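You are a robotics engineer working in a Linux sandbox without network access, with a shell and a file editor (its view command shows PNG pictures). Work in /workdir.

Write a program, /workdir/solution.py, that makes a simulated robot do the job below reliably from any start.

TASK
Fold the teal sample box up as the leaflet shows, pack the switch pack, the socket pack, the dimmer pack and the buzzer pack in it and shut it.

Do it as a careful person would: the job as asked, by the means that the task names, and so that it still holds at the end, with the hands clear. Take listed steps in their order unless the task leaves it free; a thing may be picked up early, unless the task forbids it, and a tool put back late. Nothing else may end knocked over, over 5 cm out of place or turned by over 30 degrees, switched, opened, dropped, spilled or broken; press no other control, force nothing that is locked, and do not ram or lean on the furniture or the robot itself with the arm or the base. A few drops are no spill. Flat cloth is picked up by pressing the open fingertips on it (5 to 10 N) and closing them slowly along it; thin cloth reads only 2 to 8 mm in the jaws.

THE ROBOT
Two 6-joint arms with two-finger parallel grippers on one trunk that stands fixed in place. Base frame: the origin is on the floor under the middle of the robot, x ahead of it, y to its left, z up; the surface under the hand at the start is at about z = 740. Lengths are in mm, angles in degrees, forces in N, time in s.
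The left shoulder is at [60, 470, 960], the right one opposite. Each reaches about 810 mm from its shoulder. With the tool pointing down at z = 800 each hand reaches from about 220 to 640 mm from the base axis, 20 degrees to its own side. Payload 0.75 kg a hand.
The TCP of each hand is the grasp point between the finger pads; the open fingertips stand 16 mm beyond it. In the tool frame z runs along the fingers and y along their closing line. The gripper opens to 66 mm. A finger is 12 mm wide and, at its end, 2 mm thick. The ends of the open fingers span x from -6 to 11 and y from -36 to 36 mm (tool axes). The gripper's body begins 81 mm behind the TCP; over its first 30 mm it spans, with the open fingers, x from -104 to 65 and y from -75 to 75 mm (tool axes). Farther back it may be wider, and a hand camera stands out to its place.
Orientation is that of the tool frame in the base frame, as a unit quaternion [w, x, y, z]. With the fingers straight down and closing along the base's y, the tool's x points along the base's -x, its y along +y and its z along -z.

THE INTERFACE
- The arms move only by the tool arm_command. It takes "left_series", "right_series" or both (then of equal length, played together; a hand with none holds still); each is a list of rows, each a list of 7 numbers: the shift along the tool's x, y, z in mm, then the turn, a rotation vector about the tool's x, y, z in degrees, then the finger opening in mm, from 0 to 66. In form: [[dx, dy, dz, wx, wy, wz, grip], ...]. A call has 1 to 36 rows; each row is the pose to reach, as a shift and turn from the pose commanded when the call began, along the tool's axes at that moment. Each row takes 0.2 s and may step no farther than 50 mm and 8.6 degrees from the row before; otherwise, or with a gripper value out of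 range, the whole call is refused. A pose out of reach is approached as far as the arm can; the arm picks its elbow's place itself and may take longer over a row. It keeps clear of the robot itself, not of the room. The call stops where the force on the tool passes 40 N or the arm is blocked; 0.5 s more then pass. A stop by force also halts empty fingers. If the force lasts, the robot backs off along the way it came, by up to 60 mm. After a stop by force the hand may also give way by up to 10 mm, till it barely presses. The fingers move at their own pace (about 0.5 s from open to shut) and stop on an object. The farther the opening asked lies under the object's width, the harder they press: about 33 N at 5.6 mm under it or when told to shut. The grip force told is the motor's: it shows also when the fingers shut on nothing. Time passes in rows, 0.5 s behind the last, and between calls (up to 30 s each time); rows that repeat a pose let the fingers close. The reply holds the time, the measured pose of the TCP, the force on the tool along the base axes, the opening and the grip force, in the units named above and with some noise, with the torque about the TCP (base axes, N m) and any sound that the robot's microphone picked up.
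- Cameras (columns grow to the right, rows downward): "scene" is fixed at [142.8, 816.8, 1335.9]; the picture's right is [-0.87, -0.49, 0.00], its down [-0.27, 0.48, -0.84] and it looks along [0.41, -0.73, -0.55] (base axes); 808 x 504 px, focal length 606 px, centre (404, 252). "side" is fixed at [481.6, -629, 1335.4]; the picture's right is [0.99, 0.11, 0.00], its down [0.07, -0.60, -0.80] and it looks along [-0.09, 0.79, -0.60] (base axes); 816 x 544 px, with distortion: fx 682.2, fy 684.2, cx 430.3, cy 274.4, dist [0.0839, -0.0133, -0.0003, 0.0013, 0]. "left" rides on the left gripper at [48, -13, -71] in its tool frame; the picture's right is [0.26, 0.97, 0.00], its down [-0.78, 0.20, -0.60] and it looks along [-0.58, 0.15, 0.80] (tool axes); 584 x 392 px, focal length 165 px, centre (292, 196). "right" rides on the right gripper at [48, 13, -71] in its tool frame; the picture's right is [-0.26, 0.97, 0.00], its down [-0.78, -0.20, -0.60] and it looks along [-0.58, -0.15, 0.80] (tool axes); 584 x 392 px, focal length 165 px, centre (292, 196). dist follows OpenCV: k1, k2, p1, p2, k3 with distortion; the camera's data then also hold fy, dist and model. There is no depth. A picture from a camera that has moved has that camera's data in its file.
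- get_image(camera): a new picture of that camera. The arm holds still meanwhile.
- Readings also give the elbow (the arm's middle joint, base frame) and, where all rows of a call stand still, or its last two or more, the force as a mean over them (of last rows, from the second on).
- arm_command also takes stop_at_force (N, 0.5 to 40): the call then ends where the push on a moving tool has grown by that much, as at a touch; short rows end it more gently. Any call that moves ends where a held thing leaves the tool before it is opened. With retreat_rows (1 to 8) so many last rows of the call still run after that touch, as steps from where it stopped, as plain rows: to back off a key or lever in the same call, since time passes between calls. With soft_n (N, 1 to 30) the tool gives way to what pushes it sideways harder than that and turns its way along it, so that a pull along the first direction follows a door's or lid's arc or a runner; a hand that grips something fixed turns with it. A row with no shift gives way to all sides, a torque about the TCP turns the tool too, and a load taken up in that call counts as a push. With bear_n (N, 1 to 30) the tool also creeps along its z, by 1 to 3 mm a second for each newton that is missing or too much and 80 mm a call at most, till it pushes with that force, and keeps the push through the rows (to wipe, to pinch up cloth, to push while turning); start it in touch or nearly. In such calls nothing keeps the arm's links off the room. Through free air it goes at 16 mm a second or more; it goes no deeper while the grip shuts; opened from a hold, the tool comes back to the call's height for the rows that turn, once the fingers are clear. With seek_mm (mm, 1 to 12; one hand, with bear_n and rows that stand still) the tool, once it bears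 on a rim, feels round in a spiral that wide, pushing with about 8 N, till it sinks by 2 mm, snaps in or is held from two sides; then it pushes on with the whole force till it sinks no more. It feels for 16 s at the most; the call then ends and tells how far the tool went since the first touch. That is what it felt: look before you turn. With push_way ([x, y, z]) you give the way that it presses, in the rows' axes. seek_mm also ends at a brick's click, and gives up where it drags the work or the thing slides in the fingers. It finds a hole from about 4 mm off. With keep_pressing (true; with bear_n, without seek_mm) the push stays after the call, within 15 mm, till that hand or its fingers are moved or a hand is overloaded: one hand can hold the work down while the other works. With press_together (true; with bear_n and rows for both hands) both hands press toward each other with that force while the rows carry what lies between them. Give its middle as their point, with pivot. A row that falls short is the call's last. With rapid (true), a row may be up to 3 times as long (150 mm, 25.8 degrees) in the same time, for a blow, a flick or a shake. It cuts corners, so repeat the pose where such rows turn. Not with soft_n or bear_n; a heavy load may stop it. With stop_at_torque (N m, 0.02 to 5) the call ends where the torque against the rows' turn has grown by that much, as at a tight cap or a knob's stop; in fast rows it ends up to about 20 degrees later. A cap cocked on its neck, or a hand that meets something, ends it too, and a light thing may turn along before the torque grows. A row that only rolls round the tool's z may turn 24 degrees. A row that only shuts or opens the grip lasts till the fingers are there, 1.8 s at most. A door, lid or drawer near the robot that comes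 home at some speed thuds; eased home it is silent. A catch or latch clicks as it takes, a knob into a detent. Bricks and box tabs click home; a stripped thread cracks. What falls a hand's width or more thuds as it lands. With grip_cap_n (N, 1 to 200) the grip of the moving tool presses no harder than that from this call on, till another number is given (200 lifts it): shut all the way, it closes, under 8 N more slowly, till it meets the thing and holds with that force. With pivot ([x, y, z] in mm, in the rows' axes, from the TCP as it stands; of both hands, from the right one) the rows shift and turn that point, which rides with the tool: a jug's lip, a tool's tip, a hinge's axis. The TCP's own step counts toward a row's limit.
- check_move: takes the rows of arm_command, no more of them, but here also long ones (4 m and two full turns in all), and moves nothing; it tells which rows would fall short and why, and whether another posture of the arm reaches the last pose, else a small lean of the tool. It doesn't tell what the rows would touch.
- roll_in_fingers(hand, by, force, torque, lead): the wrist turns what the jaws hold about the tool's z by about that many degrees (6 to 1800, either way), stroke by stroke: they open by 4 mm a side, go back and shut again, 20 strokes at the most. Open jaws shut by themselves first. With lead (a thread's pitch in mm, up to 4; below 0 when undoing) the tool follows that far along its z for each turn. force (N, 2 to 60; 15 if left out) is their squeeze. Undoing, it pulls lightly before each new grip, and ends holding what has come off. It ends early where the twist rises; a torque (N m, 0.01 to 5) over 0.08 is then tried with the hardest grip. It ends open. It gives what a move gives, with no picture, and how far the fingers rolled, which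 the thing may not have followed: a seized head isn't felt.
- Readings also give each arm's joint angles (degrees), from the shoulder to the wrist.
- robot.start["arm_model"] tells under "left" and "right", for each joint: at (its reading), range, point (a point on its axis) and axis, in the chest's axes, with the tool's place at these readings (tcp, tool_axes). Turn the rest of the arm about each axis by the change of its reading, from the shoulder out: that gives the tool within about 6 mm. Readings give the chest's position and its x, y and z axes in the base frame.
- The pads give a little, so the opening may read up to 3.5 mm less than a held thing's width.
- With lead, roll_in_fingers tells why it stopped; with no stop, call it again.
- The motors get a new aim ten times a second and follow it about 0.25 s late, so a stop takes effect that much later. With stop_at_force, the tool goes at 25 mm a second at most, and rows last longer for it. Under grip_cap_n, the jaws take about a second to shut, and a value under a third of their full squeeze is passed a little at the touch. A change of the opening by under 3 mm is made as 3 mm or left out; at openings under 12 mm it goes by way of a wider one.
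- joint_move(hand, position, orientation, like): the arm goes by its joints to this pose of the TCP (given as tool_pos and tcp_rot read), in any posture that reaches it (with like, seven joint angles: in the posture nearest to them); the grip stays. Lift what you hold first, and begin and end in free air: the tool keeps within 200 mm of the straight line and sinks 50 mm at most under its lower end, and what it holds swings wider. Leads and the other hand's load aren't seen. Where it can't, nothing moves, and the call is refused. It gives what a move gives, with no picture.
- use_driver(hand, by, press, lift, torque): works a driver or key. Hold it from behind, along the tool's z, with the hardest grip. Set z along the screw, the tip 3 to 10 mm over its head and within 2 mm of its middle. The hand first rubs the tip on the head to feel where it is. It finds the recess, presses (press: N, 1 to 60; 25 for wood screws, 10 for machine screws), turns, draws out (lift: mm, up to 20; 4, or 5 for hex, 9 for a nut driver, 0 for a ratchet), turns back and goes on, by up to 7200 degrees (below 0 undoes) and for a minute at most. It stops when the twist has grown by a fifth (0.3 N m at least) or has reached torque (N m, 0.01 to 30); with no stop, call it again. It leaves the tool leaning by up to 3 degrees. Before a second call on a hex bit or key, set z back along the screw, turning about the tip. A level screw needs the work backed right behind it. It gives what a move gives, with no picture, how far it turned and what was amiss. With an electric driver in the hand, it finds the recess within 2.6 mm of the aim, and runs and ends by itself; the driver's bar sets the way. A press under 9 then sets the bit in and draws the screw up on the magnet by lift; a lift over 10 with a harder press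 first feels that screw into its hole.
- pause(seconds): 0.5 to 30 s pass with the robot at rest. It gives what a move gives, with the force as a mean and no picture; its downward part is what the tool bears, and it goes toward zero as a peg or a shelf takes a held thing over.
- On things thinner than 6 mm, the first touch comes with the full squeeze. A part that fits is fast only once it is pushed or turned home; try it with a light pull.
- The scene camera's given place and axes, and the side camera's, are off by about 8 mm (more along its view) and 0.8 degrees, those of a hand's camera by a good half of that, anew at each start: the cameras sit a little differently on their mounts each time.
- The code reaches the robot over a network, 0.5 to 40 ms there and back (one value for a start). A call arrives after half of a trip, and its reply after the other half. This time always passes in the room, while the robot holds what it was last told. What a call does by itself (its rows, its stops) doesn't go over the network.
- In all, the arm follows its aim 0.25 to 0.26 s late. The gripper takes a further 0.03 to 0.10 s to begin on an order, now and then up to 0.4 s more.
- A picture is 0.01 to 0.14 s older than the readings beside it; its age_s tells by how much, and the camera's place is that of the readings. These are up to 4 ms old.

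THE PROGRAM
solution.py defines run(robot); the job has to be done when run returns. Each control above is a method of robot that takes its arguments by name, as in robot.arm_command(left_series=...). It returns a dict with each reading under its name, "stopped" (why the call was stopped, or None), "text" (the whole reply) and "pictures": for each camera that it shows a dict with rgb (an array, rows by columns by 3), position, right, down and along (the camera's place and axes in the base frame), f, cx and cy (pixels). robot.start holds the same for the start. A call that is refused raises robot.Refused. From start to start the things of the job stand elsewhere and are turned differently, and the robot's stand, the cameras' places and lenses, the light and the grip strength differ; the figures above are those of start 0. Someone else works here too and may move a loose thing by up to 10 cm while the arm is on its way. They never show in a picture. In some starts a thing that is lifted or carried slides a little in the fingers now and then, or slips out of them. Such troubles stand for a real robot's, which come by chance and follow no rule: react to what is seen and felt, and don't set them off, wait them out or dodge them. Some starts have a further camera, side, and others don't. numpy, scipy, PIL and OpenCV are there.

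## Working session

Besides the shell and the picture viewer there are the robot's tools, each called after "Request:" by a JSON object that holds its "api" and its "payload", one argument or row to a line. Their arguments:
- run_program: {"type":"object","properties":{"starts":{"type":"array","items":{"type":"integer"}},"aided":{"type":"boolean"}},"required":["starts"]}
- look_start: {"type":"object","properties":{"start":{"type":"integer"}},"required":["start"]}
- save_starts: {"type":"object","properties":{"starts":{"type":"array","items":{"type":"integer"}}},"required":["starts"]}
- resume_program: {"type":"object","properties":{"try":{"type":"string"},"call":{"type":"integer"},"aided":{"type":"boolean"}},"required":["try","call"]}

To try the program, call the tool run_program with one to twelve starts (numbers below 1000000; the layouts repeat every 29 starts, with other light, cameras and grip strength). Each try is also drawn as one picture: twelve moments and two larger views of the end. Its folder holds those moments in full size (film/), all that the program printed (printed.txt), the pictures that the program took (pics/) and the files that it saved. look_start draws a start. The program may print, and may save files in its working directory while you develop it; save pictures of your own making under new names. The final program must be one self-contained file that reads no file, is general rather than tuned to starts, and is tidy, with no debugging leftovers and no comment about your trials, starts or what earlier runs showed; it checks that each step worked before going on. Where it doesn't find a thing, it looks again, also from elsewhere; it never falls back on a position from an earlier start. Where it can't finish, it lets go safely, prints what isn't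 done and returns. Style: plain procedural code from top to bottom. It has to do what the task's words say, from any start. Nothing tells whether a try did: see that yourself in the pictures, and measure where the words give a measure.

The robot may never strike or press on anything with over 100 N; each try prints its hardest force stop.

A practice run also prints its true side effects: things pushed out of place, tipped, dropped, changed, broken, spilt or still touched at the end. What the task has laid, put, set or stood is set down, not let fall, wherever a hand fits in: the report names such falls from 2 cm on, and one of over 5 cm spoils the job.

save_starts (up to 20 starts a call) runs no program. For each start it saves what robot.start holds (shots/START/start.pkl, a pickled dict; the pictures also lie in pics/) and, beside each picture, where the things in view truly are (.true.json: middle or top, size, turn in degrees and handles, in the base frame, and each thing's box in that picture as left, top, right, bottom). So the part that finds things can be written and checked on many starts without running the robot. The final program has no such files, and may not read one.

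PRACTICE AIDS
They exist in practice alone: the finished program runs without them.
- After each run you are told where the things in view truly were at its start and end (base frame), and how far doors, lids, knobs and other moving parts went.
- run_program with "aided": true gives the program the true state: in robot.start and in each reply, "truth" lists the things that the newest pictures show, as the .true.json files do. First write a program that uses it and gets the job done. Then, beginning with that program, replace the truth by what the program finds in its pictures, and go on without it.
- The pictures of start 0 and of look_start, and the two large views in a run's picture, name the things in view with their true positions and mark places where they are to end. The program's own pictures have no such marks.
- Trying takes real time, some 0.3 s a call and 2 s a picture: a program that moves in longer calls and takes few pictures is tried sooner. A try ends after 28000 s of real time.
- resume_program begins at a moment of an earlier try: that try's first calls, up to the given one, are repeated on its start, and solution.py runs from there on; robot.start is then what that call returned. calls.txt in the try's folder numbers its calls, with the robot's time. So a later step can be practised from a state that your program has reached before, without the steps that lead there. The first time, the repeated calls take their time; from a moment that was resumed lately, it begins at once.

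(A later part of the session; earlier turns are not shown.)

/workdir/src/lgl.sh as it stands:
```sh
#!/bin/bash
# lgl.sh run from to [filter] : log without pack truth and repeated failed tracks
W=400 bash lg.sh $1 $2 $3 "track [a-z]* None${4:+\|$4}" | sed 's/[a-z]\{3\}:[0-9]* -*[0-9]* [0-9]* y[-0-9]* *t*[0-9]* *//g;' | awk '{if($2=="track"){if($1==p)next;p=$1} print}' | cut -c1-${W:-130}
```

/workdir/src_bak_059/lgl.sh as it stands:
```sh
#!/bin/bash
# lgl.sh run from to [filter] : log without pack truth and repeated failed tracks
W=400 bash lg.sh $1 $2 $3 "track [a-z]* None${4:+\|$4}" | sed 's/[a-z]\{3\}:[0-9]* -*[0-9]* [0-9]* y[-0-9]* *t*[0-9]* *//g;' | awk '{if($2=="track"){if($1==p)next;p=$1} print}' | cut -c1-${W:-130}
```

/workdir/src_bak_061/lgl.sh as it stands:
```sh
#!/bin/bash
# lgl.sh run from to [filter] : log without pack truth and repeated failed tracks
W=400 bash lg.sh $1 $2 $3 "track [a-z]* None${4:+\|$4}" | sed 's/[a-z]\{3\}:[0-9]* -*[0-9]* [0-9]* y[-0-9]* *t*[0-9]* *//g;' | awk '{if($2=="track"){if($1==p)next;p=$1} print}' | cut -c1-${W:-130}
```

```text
truly, parts that move: teal sample box front wall turns from 90 (shut) to 0 (open) degrees: -0 at the start, -12.8 to 90.9 on the way, 52.1 at the end; teal sample box left front ear turns from 90 (shut) to 0 (open) degrees: -0 at the start, -10.3 to 155.7 on the way, 85.1 at the end; teal sample box wall top turns from 90 (shut) to 0 (open) degrees: -0 at the start, -0.2 to 68.6 on the way, 36.3 at the end; teal sample box right front ear turns from 90 (shut) to 0 (open) degrees: -0 at the start, -18.1 to 154.6 on the way, 87.5 at the end; teal sample box inner wall turns from 90 (shut) to 0 (open) degrees: -0 at the start, -0 to 125.9 on the way, 74.2 at the end; teal sample box left side turns from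 90 (shut) to 0 (open) degrees: -0 at the start, -0 to 139.7 on the way, 80.4 at the end; teal sample box right side turns from 90 (shut) to 0 (open) degrees: -0 at the start, -0 to 143.3 on the way, 79.7 at the end; teal sample box back wall turns from 90 (shut) to 0 (open) degrees: -0 at the start, -0.8 to 2.7 on the way, 0.2 at the end
0:28/74s 1:219/333s 2:239/374s 3:276/459s 4:293/504s 5:312/552s Stopped: the left hand is blocked. Not done: roll the front wall over; fold the back wall up; fold the lid's wings and flap; put the switch pack in; put the socket pack in; put the dimmer pack in; put the buzzer pack in; shut the lid.
cpu 41 LS=80 RS=80 LF=85 LB=88 RB=87 BW=0 LID=-0 LW=0 RW=1 FL=0

start 12: the program ran to its end; ended at 1243 s after 750 calls; force stops 1, the hardest at 40 N; side effects: none; picture: runs/062_start12/film.png
truly, at the start (base frame, mm): teal sample box middle [342.0, 135.0, 741.0], turned 2.0 degrees; switch pack middle [289.0, -103.0, 755.0], turned 126.0 degrees; teal sample box inside top [342.0, 137.0, 743.0], turned 2.0 degrees; socket pack middle [395.0, -298.0, 755.0], turned 74.0 degrees; dimmer pack middle [409.0, -164.0, 755.0], turned -136.0 degrees; buzzer pack middle [501.0, -19.0, 755.0], turned 100.0 degrees; teal sample box inner wall middle [348.0, -15.0, 741.0], turned to -0.0 degrees (shut 90.0, open 0.0); teal sample box wall top middle [347.0, 13.0, 741.0], turned to -0.0 degrees (shut 90.0, open 0.0); teal sample box front wall middle [346.0, 41.0, 741.0], turned to -0.0 degrees (shut 90.0, open 0.0); teal sample box left front ear middle [237.0, 36.0, 741.0], turned to -0.0 degrees (shut 90.0, open 0.0); teal sample box left side middle [233.0, 131.0, 741.0], turned to -0.0 degrees (shut 90.0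, open 0.0); teal sample box right front ear middle [455.0, 44.0, 741.0], turned to -0.0 degrees (shut 90.0, open 0.0); teal sample box left back ear middle [229.0, 225.0, 741.0], turned to 0.0 degrees (shut 90.0, open 0.0); teal sample box back wall middle [338.0, 229.0, 741.0], turned to -0.0 degrees (shut 90.0, open 0.0); teal sample box right side middle [451.0, 139.0, 741.0], turned to -0.0 degrees (shut 90.0, open 0.0); teal sample box left lid wing middle [237.0, 317.0, 741.0], turned to 0.0 degrees (shut 90.0, open 0.0)
truly, at the end (base frame, mm): teal sample box middle [390.0, 139.0, 741.0], turned 2.0 degrees; switch pack middle [426.0, 176.0, 758.0], turned -178.0 degrees; teal sample box inside top [389.0, 141.0, 743.0], turned 2.0 degrees; socket pack middle [353.0, 122.0, 758.0], turned -178.0 degrees; dimmer pack middle [352.0, 173.0, 758.0], turned -178.0 degrees; teal sample box left back ear middle [332.0, 203.0, 767.0], turned to 89.6 degrees (shut 90.0, open 0.0); teal sample box back wall middle [388.0, 208.0, 767.0], turned to 89.9 degrees (shut 90.0, open 0.0); teal sample box lid middle [389.0, 144.0, 789.0], turned to 91.9 degrees (shut 90.0, open 0.0); teal sample box right back ear middle [444.0, 206.0, 767.0], turned to 89.6 degrees (shut 90.0, open 0.0); teal sample box left lid wing middle [311.0, 139.0, 771.0], turned to 94.2 degrees (shut 90.0, open 0.0); teal sample box left side middle [305.0, 137.0, 767.0], turned to 89.4 degrees (shut 90.0, open 0.0); teal sample box right lid wing middle [466.0, 144.0, 771.0], turned to 97.9 degrees (shut 90.0, open 0.0); teal sample box right side middle [474.0, 141.0, 767.0], turned to 89.4 degrees (shut 90.0, open 0.0); teal sample box wall top middle [391.0, 73.0, 792.0], turned to 88.1 degrees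 (shut 90.0, open 0.0); teal sample box left front ear middle [336.0, 71.0, 767.0], turned to 89.6 degrees (shut 90.0, open 0.0); teal sample box lid flap middle [391.0, 80.0, 767.0], turned to 88.2 degrees (shut 90.0, open 0.0)
truly, parts that move: teal sample box inner wall turns from 90 (shut) to 0 (open) degrees: -0 at the start, -0 to 126.1 on the way, 91.1 at the end; teal sample box wall top turns from 90 (shut) to 0 (open) degrees: -0 at the start, -0.2 to 89.7 on the way, 88.1 at the end; teal sample box front wall turns from 90 (shut) to 0 (open) degrees: -0 at the start, -8 to 91.4 on the way, 89.4 at the end; teal sample box left front ear turns from 90 (shut) to 0 (open) degrees: -0 at the start, -13.1 to 150.9 on the way, 89.6 at the end; teal sample box left side turns from 90 (shut) to 0 (open) degrees: -0 at the start, -0 to 144 on the way, 89.4 at the end; teal sample box right front ear turns from 90 (shut) to 0 (open) degrees: -0 at the start, -14.9 to 154.5 on the way, 89.6 at the end; teal sample box left back ear turns from 90 (shut) to 0 (open) degrees: 0 at the start, -13.1 to 156.8 on the way, 89.6 at the end; teal sample box back wall turns from 90 (shut) to 0 (open) degrees: -0 at the start, -4.6 to 90.6 on the way, 89.9 at the end
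0:29/88s 1:203/339s 2:230/394s 3:257/452s 4:293/534s 5:311/570s 6:415/709s 7:438/752s 8:584/973s 9:617/1023s 10:652/1081s 11:683/1129s 12:720/1187s 13:748/1236s cpu 75 LS=89 RS=89 LF=90 LB=90 RB=90 WT=88 BW=90 LID=92 LW=94 RW=98

start 14: the program ran to its end; ended at 1103 s after 679 calls; force stops 3, the hardest at 42 N; side effects: none; picture: runs/062_start14/film.png
truly, at the start (base frame, mm): teal sample box middle [475.0, 219.0, 741.0], turned 1.0 degrees; switch pack middle [396.0, -142.0, 755.0], turned -14.0 degrees; teal sample box inside top [475.0, 221.0, 743.0], turned 1.0 degrees; socket pack middle [388.0, -230.0, 755.0], turned 83.0 degrees; dimmer pack middle [571.0, -99.0, 755.0], turned -76.0 degrees; buzzer pack middle [565.0, -21.0, 755.0], turned -24.0 degrees; teal sample box left side middle [366.0, 218.0, 741.0], turned to -0.0 degrees (shut 90.0, open 0.0); teal sample box left front ear middle [367.0, 123.0, 741.0], turned to -0.0 degrees (shut 90.0, open 0.0); teal sample box front wall middle [476.0, 125.0, 741.0], turned to -0.0 degrees (shut 90.0, open 0.0); teal sample box wall top middle [476.0, 97.0, 741.0], turned to -0.0 degrees (shut 90.0, open 0.0); teal sample box left back ear middle [365.0, 312.0, 741.0], turned to 0.0 degrees (shut 90.0, open 0.0); teal sample box inner wall middle [477.0, 69.0, 741.0], turned to -0.0 degrees (shut 90.0, open 0.0); teal sample box back wall middle [474.0, 314.0, 741.0], turned to -0.0 degrees (shut 90.0, open 0.0); teal sample box right side middle [584.0, 221.0, 741.0], turned to -0.0 degrees (shut 90.0, open 0.0); teal sample box right front ear middle [585.0, 126.0, 741.0], turned to -0.0 degrees (shut 90.0, open 0.0); teal sample box left lid wing middle [374.0, 405.0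, 741.0], turned to 0.0 degrees (shut 90.0, open 0.0)
truly, at the end (base frame, mm): teal sample box middle [397.0, 114.0, 741.0], turned -1.0 degrees; switch pack middle [360.0, 98.0, 758.0], turned 0.0 degrees; teal sample box inside top [397.0, 116.0, 743.0], turned -1.0 degrees; socket pack middle [435.0, 150.0, 758.0], turned 178.0 degrees; dimmer pack middle [362.0, 151.0, 758.0], turned 179.0 degrees; buzzer pack middle [429.0, 98.0, 758.0], turned -1.0 degrees; teal sample box left back ear middle [342.0, 181.0, 767.0], turned to 89.6 degrees (shut 90.0, open 0.0); teal sample box back wall middle [399.0, 183.0, 767.0], turned to 90.0 degrees (shut 90.0, open 0.0); teal sample box left lid wing middle [319.0, 119.0, 770.0], turned to 92.6 degrees (shut 90.0, open 0.0); teal sample box lid middle [397.0, 119.0, 789.0], turned to 92.5 degrees (shut 90.0, open 0.0); teal sample box left side middle [313.0, 116.0, 767.0], turned to 89.5 degrees (shut 90.0, open 0.0); teal sample box right back ear middle [455.0, 179.0, 767.0], turned to 89.6 degrees (shut 90.0, open 0.0); teal sample box right lid wing middle [474.0, 115.0, 770.0], turned to 97.3 degrees (shut 90.0, open 0.0); teal sample box wall top middle [396.0, 48.0, 792.0], turned to 87.7 degrees (shut 90.0, open 0.0); teal sample box right side middle [481.0, 112.0, 767.0], turned to 89.5 degrees (shut 90.0, open 0.0); teal sample box left front ear middle [341.0, 49.0, 767.0], turned to 89.6 degrees (shut 90.0, open 0.0)
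truly, parts that move: teal sample box left side turns from 90 (shut) to 0 (open) degrees: -0 at the start, -0 to 140.4 on the way, 89.5 at the end; teal sample box left front ear turns from 90 (shut) to 0 (open) degrees: -0 at the start, -11.5 to 147.4 on the way, 89.6 at the end; teal sample box front wall turns from 90 (shut) to 0 (open) degrees: -0 at the start, -3.1 to 91 on the way, 89.4 at the end; teal sample box wall top turns from 90 (shut) to 0 (open) degrees: -0 at the start, -0.1 to 89.5 on the way, 87.7 at the end; teal sample box left back ear turns from 90 (shut) to 0 (open) degrees: 0 at the start, -11.5 to 158.2 on the way, 89.6 at the end; teal sample box inner wall turns from 90 (shut) to 0 (open) degrees: -0 at the start, -0 to 125.8 on the way, 91.4 at the end; teal sample box back wall turns from 90 (shut) to 0 (open) degrees: -0 at the start, -1.4 to 90.6 on the way, 90 at the end; teal sample box right side turns from 90 (shut) to 0 (open) degrees: -0 at the start, -0 to 142.8 on the way, 89.5 at the end
0:25/72s 1:186/292s 2:209/348s 3:229/397s 4:241/428s 5:251/456s 6:370/633s 7:392/675s 8:525/867s 9:546/894s 10:578/946s 11:613/997s 12:649/1046s 13:677/1096s cpu 60 LS=90 RS=90 LF=90 LB=90 RB=90 WT=88 BW=90 LID=92 LW=93 RW=97

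start 15: the program ran to its end; ended at 801 s after 470 calls; force stops 1, the hardest at 40 N; side effects: none; picture: runs/062_start15/film.png
truly, at the start (base frame, mm): teal sample box middle [428.0, 32.0, 741.0], turned 34.0 degrees; switch pack middle [422.0, -308.0, 755.0], turned 155.0 degrees; teal sample box inside top [427.0, 33.0, 743.0], turned 34.0 degrees; socket pack middle [342.0, -206.0, 755.0], turned -26.0 degrees; dimmer pack middle [493.0, -193.0, 755.0], turned -6.0 degrees; buzzer pack middle [269.0, -98.0, 755.0], turned -138.0 degrees; teal sample box back wall middle [376.0, 111.0, 741.0], turned to -0.0 degrees (shut 90.0, open 0.0); teal sample box left back ear middle [286.0, 50.0, 741.0], turned to 0.0 degrees (shut 90.0, open 0.0); teal sample box lid middle [327.0, 185.0, 741.0], turned to -0.0 degrees (shut 90.0, open 0.0); teal sample box left lid wing middle [243.0, 133.0, 741.0], turned to 0.0 degrees (shut 90.0, open 0.0); teal sample box left side middle [337.0, -28.0, 741.0], turned to -0.0 degrees (shut 90.0, open 0.0); teal sample box right back ear middle [467.0, 170.0, 741.0], turned to 0.0 degrees (shut 90.0, open 0.0); teal sample box right lid wing middle [407.0, 241.0, 741.0], turned to 0.0 degrees (shut 90.0, open 0.0); teal sample box right side middle [519.0, 92.0, 741.0], turned to -0.0 degrees (shut 90.0, open 0.0); teal sample box lid flap middle [280.0, 255.0, 741.0], turned to 0.0 degrees (shut 90.0, open 0.0); teal sample box front wall middle [480.0, -47.0, 741.0], turned to -0.0 degrees (shut 90.0, open 0.0)
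truly, at the end (base frame, mm): teal sample box middle [398.0, 147.0, 781.0], turned 0.0 degrees; switch pack middle [422.0, -308.0, 755.0], turned 155.0 degrees; teal sample box inside top [398.0, 150.0, 781.0], turned 0.0 degrees; socket pack middle [342.0, -206.0, 755.0], turned -26.0 degrees; dimmer pack middle [493.0, -193.0, 755.0], turned -6.0 degrees; buzzer pack middle [269.0, -98.0, 755.0], turned -138.0 degrees; teal sample box left lid wing middle [300.0, 321.0, 742.0], turned to 0.1 degrees (shut 90.0, open 0.0); teal sample box left side middle [313.0, 162.0, 802.0], turned to 89.1 degrees (shut 90.0, open 0.0); teal sample box left back ear middle [342.0, 218.0, 763.0], turned to 85.7 degrees (shut 90.0, open 0.0); teal sample box lid middle [398.0, 318.0, 742.0], turned to 0.0 degrees (shut 90.0, open 0.0); teal sample box wall top middle [398.0, 122.0, 860.0], turned to 80.2 degrees (shut 90.0, open 0.0); teal sample box lid flap middle [399.0, 403.0, 742.0], turned to 0.1 degrees (shut 90.0, open 0.0); teal sample box left front ear middle [343.0, 108.0, 839.0], turned to 89.6 degrees (shut 90.0, open 0.0); teal sample box back wall middle [398.0, 229.0, 741.0], turned to 34.8 degrees (shut 90.0, open 0.0); teal sample box inner wall middle [398.0, 111.0, 838.0], turned to 98.8 degrees (shut 90.0, open 0.0); teal sample box front wall middle [398.0, 105.0, 841.0], turned to 89.5 degrees (shut 90.0, open 0.0)
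truly, parts that move: teal sample box back wall turns from 90 (shut) to 0 (open) degrees: -0 at the start, -1.4 to 90.5 on the way, 34.8 at the end; teal sample box left back ear turns from 90 (shut) to 0 (open) degrees: 0 at the start, -12.1 to 158.7 on the way, 85.7 at the end; teal sample box lid turns from 90 (shut) to 0 (open) degrees: -0 at the start, -0.2 to 1.1 on the way, 0 at the end; teal sample box left lid wing turns from 90 (shut) to 0 (open) degrees: 0 at the start, 0 to 0.3 on the way, 0.1 at the end; teal sample box left side turns from 90 (shut) to 0 (open) degrees: -0 at the start, -0 to 140.3 on the way, 89.1 at the end; teal sample box right back ear turns from 90 (shut) to 0 (open) degrees: 0 at the start, -10.5 to 157.6 on the way, 85.1 at the end; teal sample box right lid wing turns from 90 (shut) to 0 (open) degrees: 0 at the start, 0 to 0.1 on the way, 0.1 at the end; teal sample box right side turns from 90 (shut) to 0 (open) degrees: -0 at the start, -0 to 140 on the way, 89.1 at the end
0:29/84s 1:207/335s 2:222/371s 3:251/436s 4:267/476s 5:277/503s 6:406/691s 7:431/736s Stopped: the left wing does not stay up. Not done: fold the lid's wings and flap; put the switch pack in; put the socket pack in; put the dimmer pack in; put the buzzer pack in; shut the lid.
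cpu 57 LS=89 LF=90 LB=86 FW=90 WT=80 IW=99 BW=35 LID=0 LW=0 FL=0

start 18: the program ran to its end; ended at 1263 s after 793 calls; force stops 0; side effects: none; picture: runs/062_start18/film.png
truly, at the start (base frame, mm): teal sample box middle [389.0, 192.0, 741.0], turned 12.0 degrees; switch pack middle [500.0, -41.0, 755.0], turned 169.0 degrees; teal sample box inside top [389.0, 194.0, 743.0], turned 12.0 degrees; socket pack middle [369.0, -46.0, 755.0], turned 7.0 degrees; dimmer pack middle [474.0, -173.0, 755.0], turned 122.0 degrees; buzzer pack middle [587.0, -77.0, 755.0], turned -10.0 degrees; teal sample box back wall middle [370.0, 284.0, 741.0], turned to -0.0 degrees (shut 90.0, open 0.0); teal sample box left side middle [282.0, 170.0, 741.0], turned to 0.0 degrees (shut 90.0, open 0.0); teal sample box left back ear middle [263.0, 262.0, 741.0], turned to 0.0 degrees (shut 90.0, open 0.0); teal sample box front wall middle [408.0, 100.0, 741.0], turned to -0.0 degrees (shut 90.0, open 0.0); teal sample box right side middle [496.0, 214.0, 741.0], turned to -0.0 degrees (shut 90.0, open 0.0); teal sample box right back ear middle [477.0, 306.0, 741.0], turned to 0.0 degrees (shut 90.0, open 0.0); teal sample box left front ear middle [302.0, 77.0, 741.0], turned to -0.0 degrees (shut 90.0, open 0.0); teal sample box lid middle [352.0, 371.0, 741.0], turned to -0.0 degrees (shut 90.0, open 0.0); teal sample box wall top middle [414.0, 72.0, 741.0], turned to -0.0 degrees (shut 90.0, open 0.0); teal sample box left lid wing middle [255.0, 354.0, 741.0], turned to 0.0 degrees (shut 90.0, open 0.0)
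truly, at the end (base frame, mm): teal sample box middle [384.0, 133.0, 741.0], turned -5.0 degrees; switch pack middle [346.0, 116.0, 758.0], turned 174.0 degrees; teal sample box inside top [384.0, 135.0, 743.0], turned -5.0 degrees; socket pack middle [350.0, 170.0, 758.0], turned -6.0 degrees; dimmer pack middle [421.0, 166.0, 758.0], turned 173.0 degrees; buzzer pack middle [414.0, 110.0, 758.0], turned -5.0 degrees; teal sample box left back ear middle [333.0, 204.0, 767.0], turned to 89.4 degrees (shut 90.0, open 0.0); teal sample box back wall middle [390.0, 203.0, 767.0], turned to 88.0 degrees (shut 90.0, open 0.0); teal sample box left lid wing middle [305.0, 143.0, 773.0], turned to 90.1 degrees (shut 90.0, open 0.0); teal sample box lid middle [384.0, 140.0, 792.0], turned to 91.9 degrees (shut 90.0, open 0.0); teal sample box left side middle [300.0, 140.0, 767.0], turned to 89.2 degrees (shut 90.0, open 0.0); teal sample box right back ear middle [446.0, 194.0, 767.0], turned to 89.4 degrees (shut 90.0, open 0.0); teal sample box right lid wing middle [461.0, 130.0, 773.0], turned to 96.7 degrees (shut 90.0, open 0.0); teal sample box wall top middle [378.0, 67.0, 792.0], turned to 88.0 degrees (shut 90.0, open 0.0); teal sample box left front ear middle [323.0, 72.0, 767.0], turned to 89.6 degrees (shut 90.0, open 0.0); teal sample box right side middle [468.0, 126.0, 767.0], turned to 89.2 degrees (shut 90.0, open 0.0)
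truly, parts that move: teal sample box back wall turns from 90 (shut) to 0 (open) degrees: -0 at the start, -0.9 to 90.6 on the way, 88 at the end; teal sample box left side turns from 90 (shut) to 0 (open) degrees: 0 at the start, 0 to 139.4 on the way, 89.2 at the end; teal sample box left back ear turns from 90 (shut) to 0 (open) degrees: 0 at the start, -8.9 to 158.8 on the way, 89.4 at the end; teal sample box front wall turns from 90 (shut) to 0 (open) degrees: -0 at the start, -8 to 90.6 on the way, 89.4 at the end; teal sample box right side turns from 90 (shut) to 0 (open) degrees: -0 at the start, -0 to 141.7 on the way, 89.2 at the end; teal sample box right back ear turns from 90 (shut) to 0 (open) degrees: 0 at the start, -14.1 to 158.5 on the way, 89.4 at the end; teal sample box left front ear turns from 90 (shut) to 0 (open) degrees: -0 at the start, -8.9 to 151.2 on the way, 89.6 at the end; teal sample box lid turns from 90 (shut) to 0 (open) degrees: -0 at the start, -0.7 to 91.9 on the way, 91.9 at the end
0:28/78s 1:193/307s 2:220/363s 3:242/405s 4:269/463s 5:279/491s 6:408/676s 7:428/716s 8:638/1044s 9:657/1068s 10:692/1115s 11:727/1159s 12:761/1204s 13:791/1256s cpu 83 LS=89 RS=89 LF=90 LB=89 RB=89 WT=88 BW=88 LID=92 LW=90 RW=97

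start 20: the program ran to its end; ended at 1109 s after 680 calls; force stops 3, the hardest at 40 N; side effects: none; picture: runs/062_start20/film.png
truly, at the start (base frame, mm): teal sample box middle [501.0, 175.0, 741.0], turned 14.0 degrees; switch pack middle [416.0, -66.0, 755.0], turned 60.0 degrees; teal sample box inside top [501.0, 176.0, 743.0], turned 14.0 degrees; socket pack middle [413.0, -156.0, 755.0], turned 125.0 degrees; dimmer pack middle [548.0, -68.0, 755.0], turned 32.0 degrees; buzzer pack middle [575.0, -224.0, 755.0], turned -90.0 degrees; teal sample box left side middle [396.0, 148.0, 741.0], turned to -0.0 degrees (shut 90.0, open 0.0); teal sample box left front ear middle [419.0, 56.0, 741.0], turned to -0.0 degrees (shut 90.0, open 0.0); teal sample box left back ear middle [372.0, 238.0, 741.0], turned to 0.0 degrees (shut 90.0, open 0.0); teal sample box inner wall middle [539.0, 29.0, 741.0], turned to -0.0 degrees (shut 90.0, open 0.0); teal sample box wall top middle [532.0, 56.0, 741.0], turned to -0.0 degrees (shut 90.0, open 0.0); teal sample box front wall middle [525.0, 83.0, 741.0], turned to -0.0 degrees (shut 90.0, open 0.0); teal sample box left lid wing middle [360.0, 331.0, 741.0], turned to 0.0 degrees (shut 90.0, open 0.0); teal sample box back wall middle [478.0, 266.0, 741.0], turned to -0.0 degrees (shut 90.0, open 0.0)
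truly, at the end (base frame, mm): teal sample box middle [385.0, 128.0, 741.0], turned -2.0 degrees; switch pack middle [420.0, 161.0, 758.0], turned 178.0 degrees; teal sample box inside top [385.0, 130.0, 743.0], turned -2.0 degrees; socket pack middle [351.0, 108.0, 758.0], turned -1.0 degrees; buzzer pack middle [419.0, 111.0, 758.0], turned -1.0 degrees; teal sample box left back ear middle [331.0, 196.0, 767.0], turned to 89.6 degrees (shut 90.0, open 0.0); teal sample box back wall middle [387.0, 197.0, 767.0], turned to 90.0 degrees (shut 90.0, open 0.0); teal sample box lid middle [385.0, 133.0, 789.0], turned to 92.5 degrees (shut 90.0, open 0.0); teal sample box left lid wing middle [307.0, 133.0, 770.0], turned to 94.0 degrees (shut 90.0, open 0.0); teal sample box right back ear middle [443.0, 193.0, 767.0], turned to 89.6 degrees (shut 90.0, open 0.0); teal sample box left side middle [301.0, 131.0, 767.0], turned to 89.5 degrees (shut 90.0, open 0.0); teal sample box right lid wing middle [463.0, 129.0, 770.0], turned to 95.9 degrees (shut 90.0, open 0.0); teal sample box wall top middle [383.0, 62.0, 792.0], turned to 87.8 degrees (shut 90.0, open 0.0); teal sample box right side middle [469.0, 126.0, 767.0], turned to 89.5 degrees (shut 90.0, open 0.0); teal sample box lid flap middle [384.0, 70.0, 765.0], turned to 87.7 degrees (shut 90.0, open 0.0); teal sample box inner wall middle [384.0, 66.0, 767.0], turned to 91.4 degrees (shut 90.0, open 0.0)
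truly, parts that move: teal sample box left side turns from 90 (shut) to 0 (open) degrees: -0 at the start, -0 to 141.1 on the way, 89.5 at the end; teal sample box left front ear turns from 90 (shut) to 0 (open) degrees: -0 at the start, -12.5 to 155.6 on the way, 89.6 at the end; teal sample box left back ear turns from 90 (shut) to 0 (open) degrees: 0 at the start, -12.5 to 158.6 on the way, 89.6 at the end; teal sample box inner wall turns from 90 (shut) to 0 (open) degrees: -0 at the start, -0 to 133.3 on the way, 91.4 at the end; teal sample box wall top turns from 90 (shut) to 0 (open) degrees: -0 at the start, -0.2 to 89 on the way, 87.8 at the end; teal sample box front wall turns from 90 (shut) to 0 (open) degrees: -0 at the start, -12.6 to 90.7 on the way, 89.4 at the end; teal sample box left lid wing turns from 90 (shut) to 0 (open) degrees: 0 at the start, 0 to 172 on the way, 94 at the end; teal sample box back wall turns from 90 (shut) to 0 (open) degrees: -0 at the start, -0.7 to 90.6 on the way, 90 at the end
0:26/81s 1:191/325s 2:208/360s 3:228/401s 4:252/460s 5:262/487s 6:370/642s 7:393/686s 8:547/906s 9:561/925s 10:579/953s 11:619/1007s 12:650/1052s 13:678/1101s cpu 67 LS=90 RS=90 LB=90 RB=90 WT=88 BW=90 LID=92 LW=94 RW=96 FL=88

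start 21: the program ran to its end; ended at 1227 s after 765 calls; force stops 1, the hardest at 40 N; side effects: none; picture: runs/062_start21/film.png
truly, at the start (base frame, mm): teal sample box middle [407.0, 179.0, 741.0], turned -7.0 degrees; switch pack middle [398.0, -247.0, 755.0], turned 54.0 degrees; teal sample box inside top [407.0, 181.0, 743.0], turned -7.0 degrees; socket pack middle [320.0, -105.0, 755.0], turned -86.0 degrees; dimmer pack middle [398.0, -107.0, 755.0], turned -175.0 degrees; buzzer pack middle [561.0, -53.0, 755.0], turned -55.0 degrees; teal sample box back wall middle [418.0, 273.0, 741.0], turned to -0.0 degrees (shut 90.0, open 0.0); teal sample box left side middle [298.0, 192.0, 741.0], turned to -0.0 degrees (shut 90.0, open 0.0); teal sample box left back ear middle [309.0, 285.0, 741.0], turned to 0.0 degrees (shut 90.0, open 0.0); teal sample box front wall middle [396.0, 85.0, 741.0], turned to -0.0 degrees (shut 90.0, open 0.0); teal sample box right side middle [515.0, 167.0, 741.0], turned to -0.0 degrees (shut 90.0, open 0.0); teal sample box right back ear middle [526.0, 260.0, 741.0], turned to 0.0 degrees (shut 90.0, open 0.0); teal sample box lid middle [428.0, 361.0, 741.0], turned to -0.0 degrees (shut 90.0, open 0.0); teal sample box left front ear middle [288.0, 97.0, 741.0], turned to -0.0 degrees (shut 90.0, open 0.0); teal sample box wall top middle [393.0, 57.0, 741.0], turned to -0.0 degrees (shut 90.0, open 0.0); teal sample box left lid wing middle [330.0, 375.0, 741.0], turned to 0.0 degrees (shut 90.0, open 0.0)
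truly, at the end (base frame, mm): teal sample box middle [386.0, 112.0, 741.0], turned 0.0 degrees; switch pack middle [350.0, 89.0, 758.0], turned 1.0 degrees; teal sample box inside top [386.0, 114.0, 743.0], turned 0.0 degrees; socket pack middle [419.0, 148.0, 758.0], turned 0.0 degrees; dimmer pack middle [352.0, 150.0, 758.0], turned 179.0 degrees; buzzer pack middle [418.0, 94.0, 758.0], turned -1.0 degrees; teal sample box left back ear middle [330.0, 179.0, 767.0], turned to 89.6 degrees (shut 90.0, open 0.0); teal sample box back wall middle [386.0, 181.0, 767.0], turned to 89.9 degrees (shut 90.0, open 0.0); teal sample box right back ear middle [443.0, 178.0, 767.0], turned to 89.6 degrees (shut 90.0, open 0.0); teal sample box lid middle [386.0, 117.0, 789.0], turned to 92.3 degrees (shut 90.0, open 0.0); teal sample box left lid wing middle [307.0, 116.0, 770.0], turned to 92.6 degrees (shut 90.0, open 0.0); teal sample box left side middle [302.0, 113.0, 767.0], turned to 89.4 degrees (shut 90.0, open 0.0); teal sample box right lid wing middle [464.0, 115.0, 770.0], turned to 95.9 degrees (shut 90.0, open 0.0); teal sample box right side middle [470.0, 112.0, 767.0], turned to 89.4 degrees (shut 90.0, open 0.0); teal sample box wall top middle [386.0, 46.0, 792.0], turned to 88.5 degrees (shut 90.0, open 0.0); teal sample box left front ear middle [331.0, 47.0, 767.0], turned to 89.6 degrees (shut 90.0, open 0.0)
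truly, parts that move: teal sample box back wall turns from 90 (shut) to 0 (open) degrees: -0 at the start, -0.9 to 90.7 on the way, 89.9 at the end; teal sample box left side turns from 90 (shut) to 0 (open) degrees: -0 at the start, -0 to 139.1 on the way, 89.4 at the end; teal sample box left back ear turns from 90 (shut) to 0 (open) degrees: 0 at the start, -9.9 to 158.4 on the way, 89.6 at the end; teal sample box front wall turns from 90 (shut) to 0 (open) degrees: -0 at the start, -11.6 to 90.6 on the way, 89.4 at the end; teal sample box right side turns from 90 (shut) to 0 (open) degrees: -0 at the start, -0 to 141.5 on the way, 89.4 at the end; teal sample box right back ear turns from 90 (shut) to 0 (open) degrees: 0 at the start, -14.1 to 157.3 on the way, 89.6 at the end; teal sample box lid turns from 90 (shut) to 0 (open) degrees: -0 at the start, -0.7 to 92.3 on the way, 92.3 at the end; teal sample box left front ear turns from 90 (shut) to 0 (open) degrees: -0 at the start, -9.8 to 152 on the way, 89.6 at the end
0:28/76s 1:215/342s 2:238/398s 3:266/457s 4:283/502s 5:293/530s 6:466/787s 7:490/835s 8:614/1009s 9:635/1036s 10:667/1083s 11:702/1126s 12:735/1171s 13:763/1220s cpu 66 LS=89 RS=89 LF=90 LB=90 RB=90 WT=88 BW=90 LID=92 LW=93 RW=96

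start 24: the program ran to its end; ended at 361 s after 223 calls; force stops 3, the hardest at 47 N; side effects: none; picture: runs/062_start24/film.png
truly, at the start (base frame, mm): teal sample box middle [463.0, 141.0, 741.0], turned -16.0 degrees; switch pack middle [474.0, -118.0, 755.0], turned -156.0 degrees; teal sample box inside top [464.0, 143.0, 743.0], turned -16.0 degrees; socket pack middle [571.0, -191.0, 755.0], turned 66.0 degrees; dimmer pack middle [625.0, -110.0, 755.0], turned 161.0 degrees; buzzer pack middle [451.0, -264.0, 755.0], turned 24.0 degrees; teal sample box left side middle [358.0, 172.0, 741.0], turned to -0.0 degrees (shut 90.0, open 0.0); teal sample box left front ear middle [332.0, 80.0, 741.0], turned to -0.0 degrees (shut 90.0, open 0.0); teal sample box left back ear middle [385.0, 262.0, 741.0], turned to 0.0 degrees (shut 90.0, open 0.0); teal sample box front wall middle [437.0, 51.0, 741.0], turned to -0.0 degrees (shut 90.0, open 0.0); teal sample box back wall middle [489.0, 232.0, 741.0], turned to -0.0 degrees (shut 90.0, open 0.0); teal sample box wall top middle [429.0, 23.0, 741.0], turned to -0.0 degrees (shut 90.0, open 0.0); teal sample box inner wall middle [421.0, -3.0, 741.0], turned to -0.0 degrees (shut 90.0, open 0.0); teal sample box left lid wing middle [421.0, 348.0, 741.0], turned to 0.0 degrees (shut 90.0, open 0.0); teal sample box right side middle [568.0, 111.0, 741.0], turned to -0.0 degrees (shut 90.0, open 0.0); teal sample box lid middle [514.0, 317.0, 741.0], turned to -0.0 degrees (shut 90.0, open 0.0)
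truly, at the end (base frame, mm): teal sample box middle [370.0, 167.0, 742.0], turned 15.0 degrees; switch pack middle [474.0, -118.0, 755.0], turned -156.0 degrees; teal sample box inside top [370.0, 169.0, 743.0], turned 15.0 degrees; socket pack middle [571.0, -191.0, 755.0], turned 66.0 degrees; dimmer pack middle [625.0, -110.0, 755.0], turned 161.0 degrees; buzzer pack middle [451.0, -264.0, 755.0], turned 24.0 degrees; teal sample box lid middle [322.0, 344.0, 742.0], turned to 0.1 degrees (shut 90.0, open 0.0); teal sample box left back ear middle [254.0, 233.0, 764.0], turned to 0.0 degrees (shut 90.0, open 0.0); teal sample box left lid wing middle [227.0, 322.0, 742.0], turned to 0.1 degrees (shut 90.0, open 0.0); teal sample box lid flap middle [300.0, 426.0, 742.0], turned to 0.3 degrees (shut 90.0, open 0.0); teal sample box back wall middle [346.0, 258.0, 742.0], turned to 0.3 degrees (shut 90.0, open 0.0); teal sample box right back ear middle [431.0, 281.0, 766.0], turned to 0.0 degrees (shut 90.0, open 0.0); teal sample box right lid wing middle [416.0, 373.0, 742.0], turned to 0.0 degrees (shut 90.0, open 0.0); teal sample box left side middle [279.0, 143.0, 765.0], turned to 65.0 degrees (shut 90.0, open 0.0); teal sample box right side middle [455.0, 190.0, 767.0], turned to 80.1 degrees (shut 90.0, open 0.0); teal sample box left front ear middle [303.0, 51.0, 765.0], turned to -0.4 degrees (shut 90.0, open 0.0)
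truly, parts that move: teal sample box left side turns from 90 (shut) to 0 (open) degrees: -0 at the start, -0 to 123.6 on the way, 65 at the end; teal sample box left front ear turns from 90 (shut) to 0 (open) degrees: -0 at the start, -9.9 to 0.4 on the way, -0.4 at the end; teal sample box left back ear turns from 90 (shut) to 0 (open) degrees: 0 at the start, 0 to 0 on the way, 0 at the end; teal sample box front wall turns from 90 (shut) to 0 (open) degrees: -0 at the start, -2 to 2.2 on the way, -1.1 at the end; teal sample box back wall turns from 90 (shut) to 0 (open) degrees: -0 at the start, -1 to 0.6 on the way, 0.3 at the end; teal sample box wall top turns from 90 (shut) to 0 (open) degrees: -0 at the start, -0.1 to 0.5 on the way, 0.4 at the end; teal sample box inner wall turns from 90 (shut) to 0 (open) degrees: -0 at the start, -0 to 1 on the way, 0.8 at the end; teal sample box left lid wing turns from 90 (shut) to 0 (open) degrees: 0 at the start, 0 to 0.1 on the way, 0.1 at the end
0:28/76s 1:176/298s Stopped: the left front ear does not stay in. Not done: turn the left front ear in; turn the right front ear in; turn the left back ear in; turn the right back ear in; roll the front wall over; fold the back wall up; fold the lid's wings and flap; put the switch pack in; put the socket pack in; put the dimmer pack in; put the buzzer pack in; shut the lid.
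cpu 42 LS=65 RS=80 LF=-0 LB=0 RB=0 BW=0 LID=0 LW=0 RW=0 FL=0

start 26: the program ran to its end; ended at 1144 s after 694 calls; force stops 2, the hardest at 48 N; side effects: none; picture: runs/062_start26/film.png
truly, at the start (base frame, mm): teal sample box middle [510.0, 190.0, 741.0], turned -4.0 degrees; switch pack middle [366.0, -48.0, 755.0], turned 116.0 degrees; teal sample box inside top [510.0, 191.0, 743.0], turned -4.0 degrees; socket pack middle [613.0, -98.0, 755.0], turned -72.0 degrees; dimmer pack middle [457.0, -281.0, 755.0], turned 162.0 degrees; buzzer pack middle [557.0, -176.0, 755.0], turned -8.0 degrees; teal sample box left side middle [401.0, 197.0, 741.0], turned to -0.0 degrees (shut 90.0, open 0.0); teal sample box left front ear middle [395.0, 102.0, 741.0], turned to -0.0 degrees (shut 90.0, open 0.0); teal sample box front wall middle [504.0, 96.0, 741.0], turned to -0.0 degrees (shut 90.0, open 0.0); teal sample box wall top middle [502.0, 67.0, 741.0], turned to -0.0 degrees (shut 90.0, open 0.0); teal sample box left back ear middle [407.0, 290.0, 741.0], turned to 0.0 degrees (shut 90.0, open 0.0); teal sample box inner wall middle [500.0, 39.0, 741.0], turned to -0.0 degrees (shut 90.0, open 0.0); teal sample box back wall middle [516.0, 284.0, 741.0], turned to -0.0 degrees (shut 90.0, open 0.0); teal sample box right side middle [619.0, 183.0, 741.0], turned to -0.0 degrees (shut 90.0, open 0.0); teal sample box right front ear middle [612.0, 88.0, 741.0], turned to -0.0 degrees (shut 90.0, open 0.0); teal sample box left lid wing middle [423.0, 382.0, 741.0], turned to 0.0 degrees (shut 90.0, open 0.0)
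truly, at the end (base frame, mm): teal sample box middle [442.0, 138.0, 741.0], turned 13.0 degrees; switch pack middle [469.0, 179.0, 758.0], turned -167.0 degrees; teal sample box inside top [442.0, 139.0, 743.0], turned 13.0 degrees; socket pack middle [410.0, 115.0, 758.0], turned 14.0 degrees; buzzer pack middle [479.0, 129.0, 758.0], turned 13.0 degrees; teal sample box left back ear middle [373.0, 189.0, 767.0], turned to 89.6 degrees (shut 90.0, open 0.0); teal sample box back wall middle [427.0, 205.0, 767.0], turned to 90.0 degrees (shut 90.0, open 0.0); teal sample box right back ear middle [482.0, 215.0, 767.0], turned to 89.6 degrees (shut 90.0, open 0.0); teal sample box lid middle [441.0, 142.0, 789.0], turned to 92.3 degrees (shut 90.0, open 0.0); teal sample box left lid wing middle [366.0, 122.0, 770.0], turned to 94.2 degrees (shut 90.0, open 0.0); teal sample box left side middle [360.0, 118.0, 767.0], turned to 89.4 degrees (shut 90.0, open 0.0); teal sample box right lid wing middle [517.0, 158.0, 770.0], turned to 96.3 degrees (shut 90.0, open 0.0); teal sample box right side middle [525.0, 157.0, 767.0], turned to 89.4 degrees (shut 90.0, open 0.0); teal sample box wall top middle [458.0, 73.0, 792.0], turned to 87.4 degrees (shut 90.0, open 0.0); teal sample box left front ear middle [404.0, 61.0, 767.0], turned to 89.6 degrees (shut 90.0, open 0.0); teal sample box lid flap middle [456.0, 80.0, 766.0], turned to 87.9 degrees (shut 90.0, open 0.0)
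truly, parts that move: teal sample box left side turns from 90 (shut) to 0 (open) degrees: -0 at the start, -0 to 140.5 on the way, 89.4 at the end; teal sample box left front ear turns from 90 (shut) to 0 (open) degrees: -0 at the start, -11.9 to 154.5 on the way, 89.6 at the end; teal sample box front wall turns from 90 (shut) to 0 (open) degrees: -0 at the start, -13.8 to 90.7 on the way, 89.4 at the end; teal sample box wall top turns from 90 (shut) to 0 (open) degrees: -0 at the start, -0.2 to 88.2 on the way, 87.4 at the end; teal sample box left back ear turns from 90 (shut) to 0 (open) degrees: 0 at the start, -11.9 to 158.2 on the way, 89.6 at the end; teal sample box inner wall turns from 90 (shut) to 0 (open) degrees: -0 at the start, -0 to 126.8 on the way, 91.8 at the end; teal sample box back wall turns from 90 (shut) to 0 (open) degrees: -0 at the start, -0.8 to 90.6 on the way, 90 at the end; teal sample box right side turns from 90 (shut) to 0 (open) degrees: -0 at the start, -0 to 142.8 on the way, 89.4 at the end
0:22/63s 1:197/318s 2:214/353s 3:235/401s 4:254/447s 5:272/494s 6:375/656s 7:396/697s 8:533/905s 9:564/949s 10:597/996s 11:626/1037s 12:662/1085s 13:692/1137s cpu 64 LS=89 RS=89 LF=90 LB=90 RB=90 WT=87 BW=90 LID=92 LW=94 RW=96

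start 27: the program ran to its end; ended at 1317 s after 847 calls; force stops 4, the hardest at 54 N; side effects: none; picture: runs/062_start27/film.png
truly, at the start (base frame, mm): teal sample box middle [370.0, 164.0, 741.0], turned 18.0 degrees; switch pack middle [425.0, -81.0, 755.0], turned 42.0 degrees; teal sample box inside top [370.0, 166.0, 743.0], turned 18.0 degrees; socket pack middle [598.0, -223.0, 755.0], turned 87.0 degrees; dimmer pack middle [492.0, -241.0, 755.0], turned -111.0 degrees; buzzer pack middle [524.0, -49.0, 755.0], turned -86.0 degrees; teal sample box left side middle [266.0, 131.0, 741.0], turned to -0.0 degrees (shut 90.0, open 0.0); teal sample box front wall middle [399.0, 74.0, 741.0], turned to -0.0 degrees (shut 90.0, open 0.0); teal sample box left front ear middle [295.0, 40.0, 741.0], turned to -0.0 degrees (shut 90.0, open 0.0); teal sample box wall top middle [407.0, 47.0, 741.0], turned to -0.0 degrees (shut 90.0, open 0.0); teal sample box inner wall middle [416.0, 20.0, 741.0], turned to -0.0 degrees (shut 90.0, open 0.0); teal sample box back wall middle [342.0, 254.0, 741.0], turned to -0.0 degrees (shut 90.0, open 0.0); teal sample box left back ear middle [238.0, 220.0, 741.0], turned to 0.0 degrees (shut 90.0, open 0.0); teal sample box right side middle [474.0, 197.0, 741.0], turned to -0.0 degrees (shut 90.0, open 0.0); teal sample box right front ear middle [503.0, 107.0, 741.0], turned to -0.0 degrees (shut 90.0, open 0.0); teal sample box right back ear middle [446.0, 286.0, 741.0], turned to 0.0 degrees (shut 90.0, open 0.0)
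truly, at the end (base frame, mm): teal sample box middle [383.0, 139.0, 741.0], turned -1.0 degrees; switch pack middle [349.0, 125.0, 758.0], turned 1.0 degrees; teal sample box inside top [383.0, 141.0, 743.0], turned -1.0 degrees; socket pack middle [420.0, 172.0, 758.0], turned 178.0 degrees; dimmer pack middle [350.0, 176.0, 758.0], turned -1.0 degrees; buzzer pack middle [417.0, 122.0, 758.0], turned -1.0 degrees; teal sample box left back ear middle [329.0, 206.0, 767.0], turned to 89.6 degrees (shut 90.0, open 0.0); teal sample box back wall middle [385.0, 208.0, 767.0], turned to 90.0 degrees (shut 90.0, open 0.0); teal sample box lid middle [384.0, 144.0, 790.0], turned to 91.2 degrees (shut 90.0, open 0.0); teal sample box left lid wing middle [306.0, 143.0, 771.0], turned to 95.8 degrees (shut 90.0, open 0.0); teal sample box right back ear middle [441.0, 204.0, 767.0], turned to 89.6 degrees (shut 90.0, open 0.0); teal sample box left side middle [299.0, 141.0, 767.0], turned to 89.3 degrees (shut 90.0, open 0.0); teal sample box right lid wing middle [461.0, 140.0, 771.0], turned to 96.1 degrees (shut 90.0, open 0.0); teal sample box wall top middle [382.0, 73.0, 792.0], turned to 88.7 degrees (shut 90.0, open 0.0); teal sample box right side middle [468.0, 137.0, 767.0], turned to 89.3 degrees (shut 90.0, open 0.0); teal sample box left front ear middle [327.0, 74.0, 767.0], turned to 89.6 degrees (shut 90.0, open 0.0)
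truly, parts that move: teal sample box left side turns from 90 (shut) to 0 (open) degrees: -0 at the start, -0 to 141.3 on the way, 89.3 at the end; teal sample box front wall turns from 90 (shut) to 0 (open) degrees: -0 at the start, -9.2 to 90.7 on the way, 89.4 at the end; teal sample box left front ear turns from 90 (shut) to 0 (open) degrees: -0 at the start, -13.5 to 149.1 on the way, 89.6 at the end; teal sample box wall top turns from 90 (shut) to 0 (open) degrees: -0 at the start, -0.2 to 90.1 on the way, 88.7 at the end; teal sample box inner wall turns from 90 (shut) to 0 (open) degrees: -0 at the start, -0 to 124.5 on the way, 90.5 at the end; teal sample box back wall turns from 90 (shut) to 0 (open) degrees: -0 at the start, -13.5 to 90.7 on the way, 90 at the end; teal sample box left back ear turns from 90 (shut) to 0 (open) degrees: 0 at the start, -13.5 to 154.2 on the way, 89.6 at the end; teal sample box right side turns from 90 (shut) to 0 (open) degrees: -0 at the start, -0 to 140.9 on the way, 89.3 at the end
0:28/78s 1:227/344s 2:265/414s 3:293/472s 4:312/519s 5:332/567s 6:487/786s 7:507/826s 8:683/1066s 9:716/1108s 10:748/1164s 11:781/1208s 12:815/1260s 13:845/1309s cpu 74 LS=89 RS=89 LF=90 LB=90 RB=90 WT=89 BW=90 LID=91 LW=96 RW=96
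```

```bash
cd /workdir/src; W=150 bash lgl.sh 062_start1/ 436 470 2>/dev/null | head -5; cat lg.sh; ls ../runs | grep 062
```

```text
#!/bin/bash
# lg.sh run from to [extra filter]
awk -v a=$2 -v b=$3 '$1+0>=a && $1+0<=b' /workdir/runs/$1*/log.txt | grep -v "free_path\|crept\|settle:${4:+\|$4}" | sed 's/np.float64//g;s/stops so far: [0-9]*, the hardest at [0-9]* N//;s/ 0\.[0-9]s$//;s/ t[0-9]* / /;s/  */ /g;s/ | *$//' | cut -c1-${W:-150}
062_start1
062_start10
062_start11
062_start12
062_start14
062_start15
062_start18
062_start20
062_start21
062_start24
062_start26
062_start27
```

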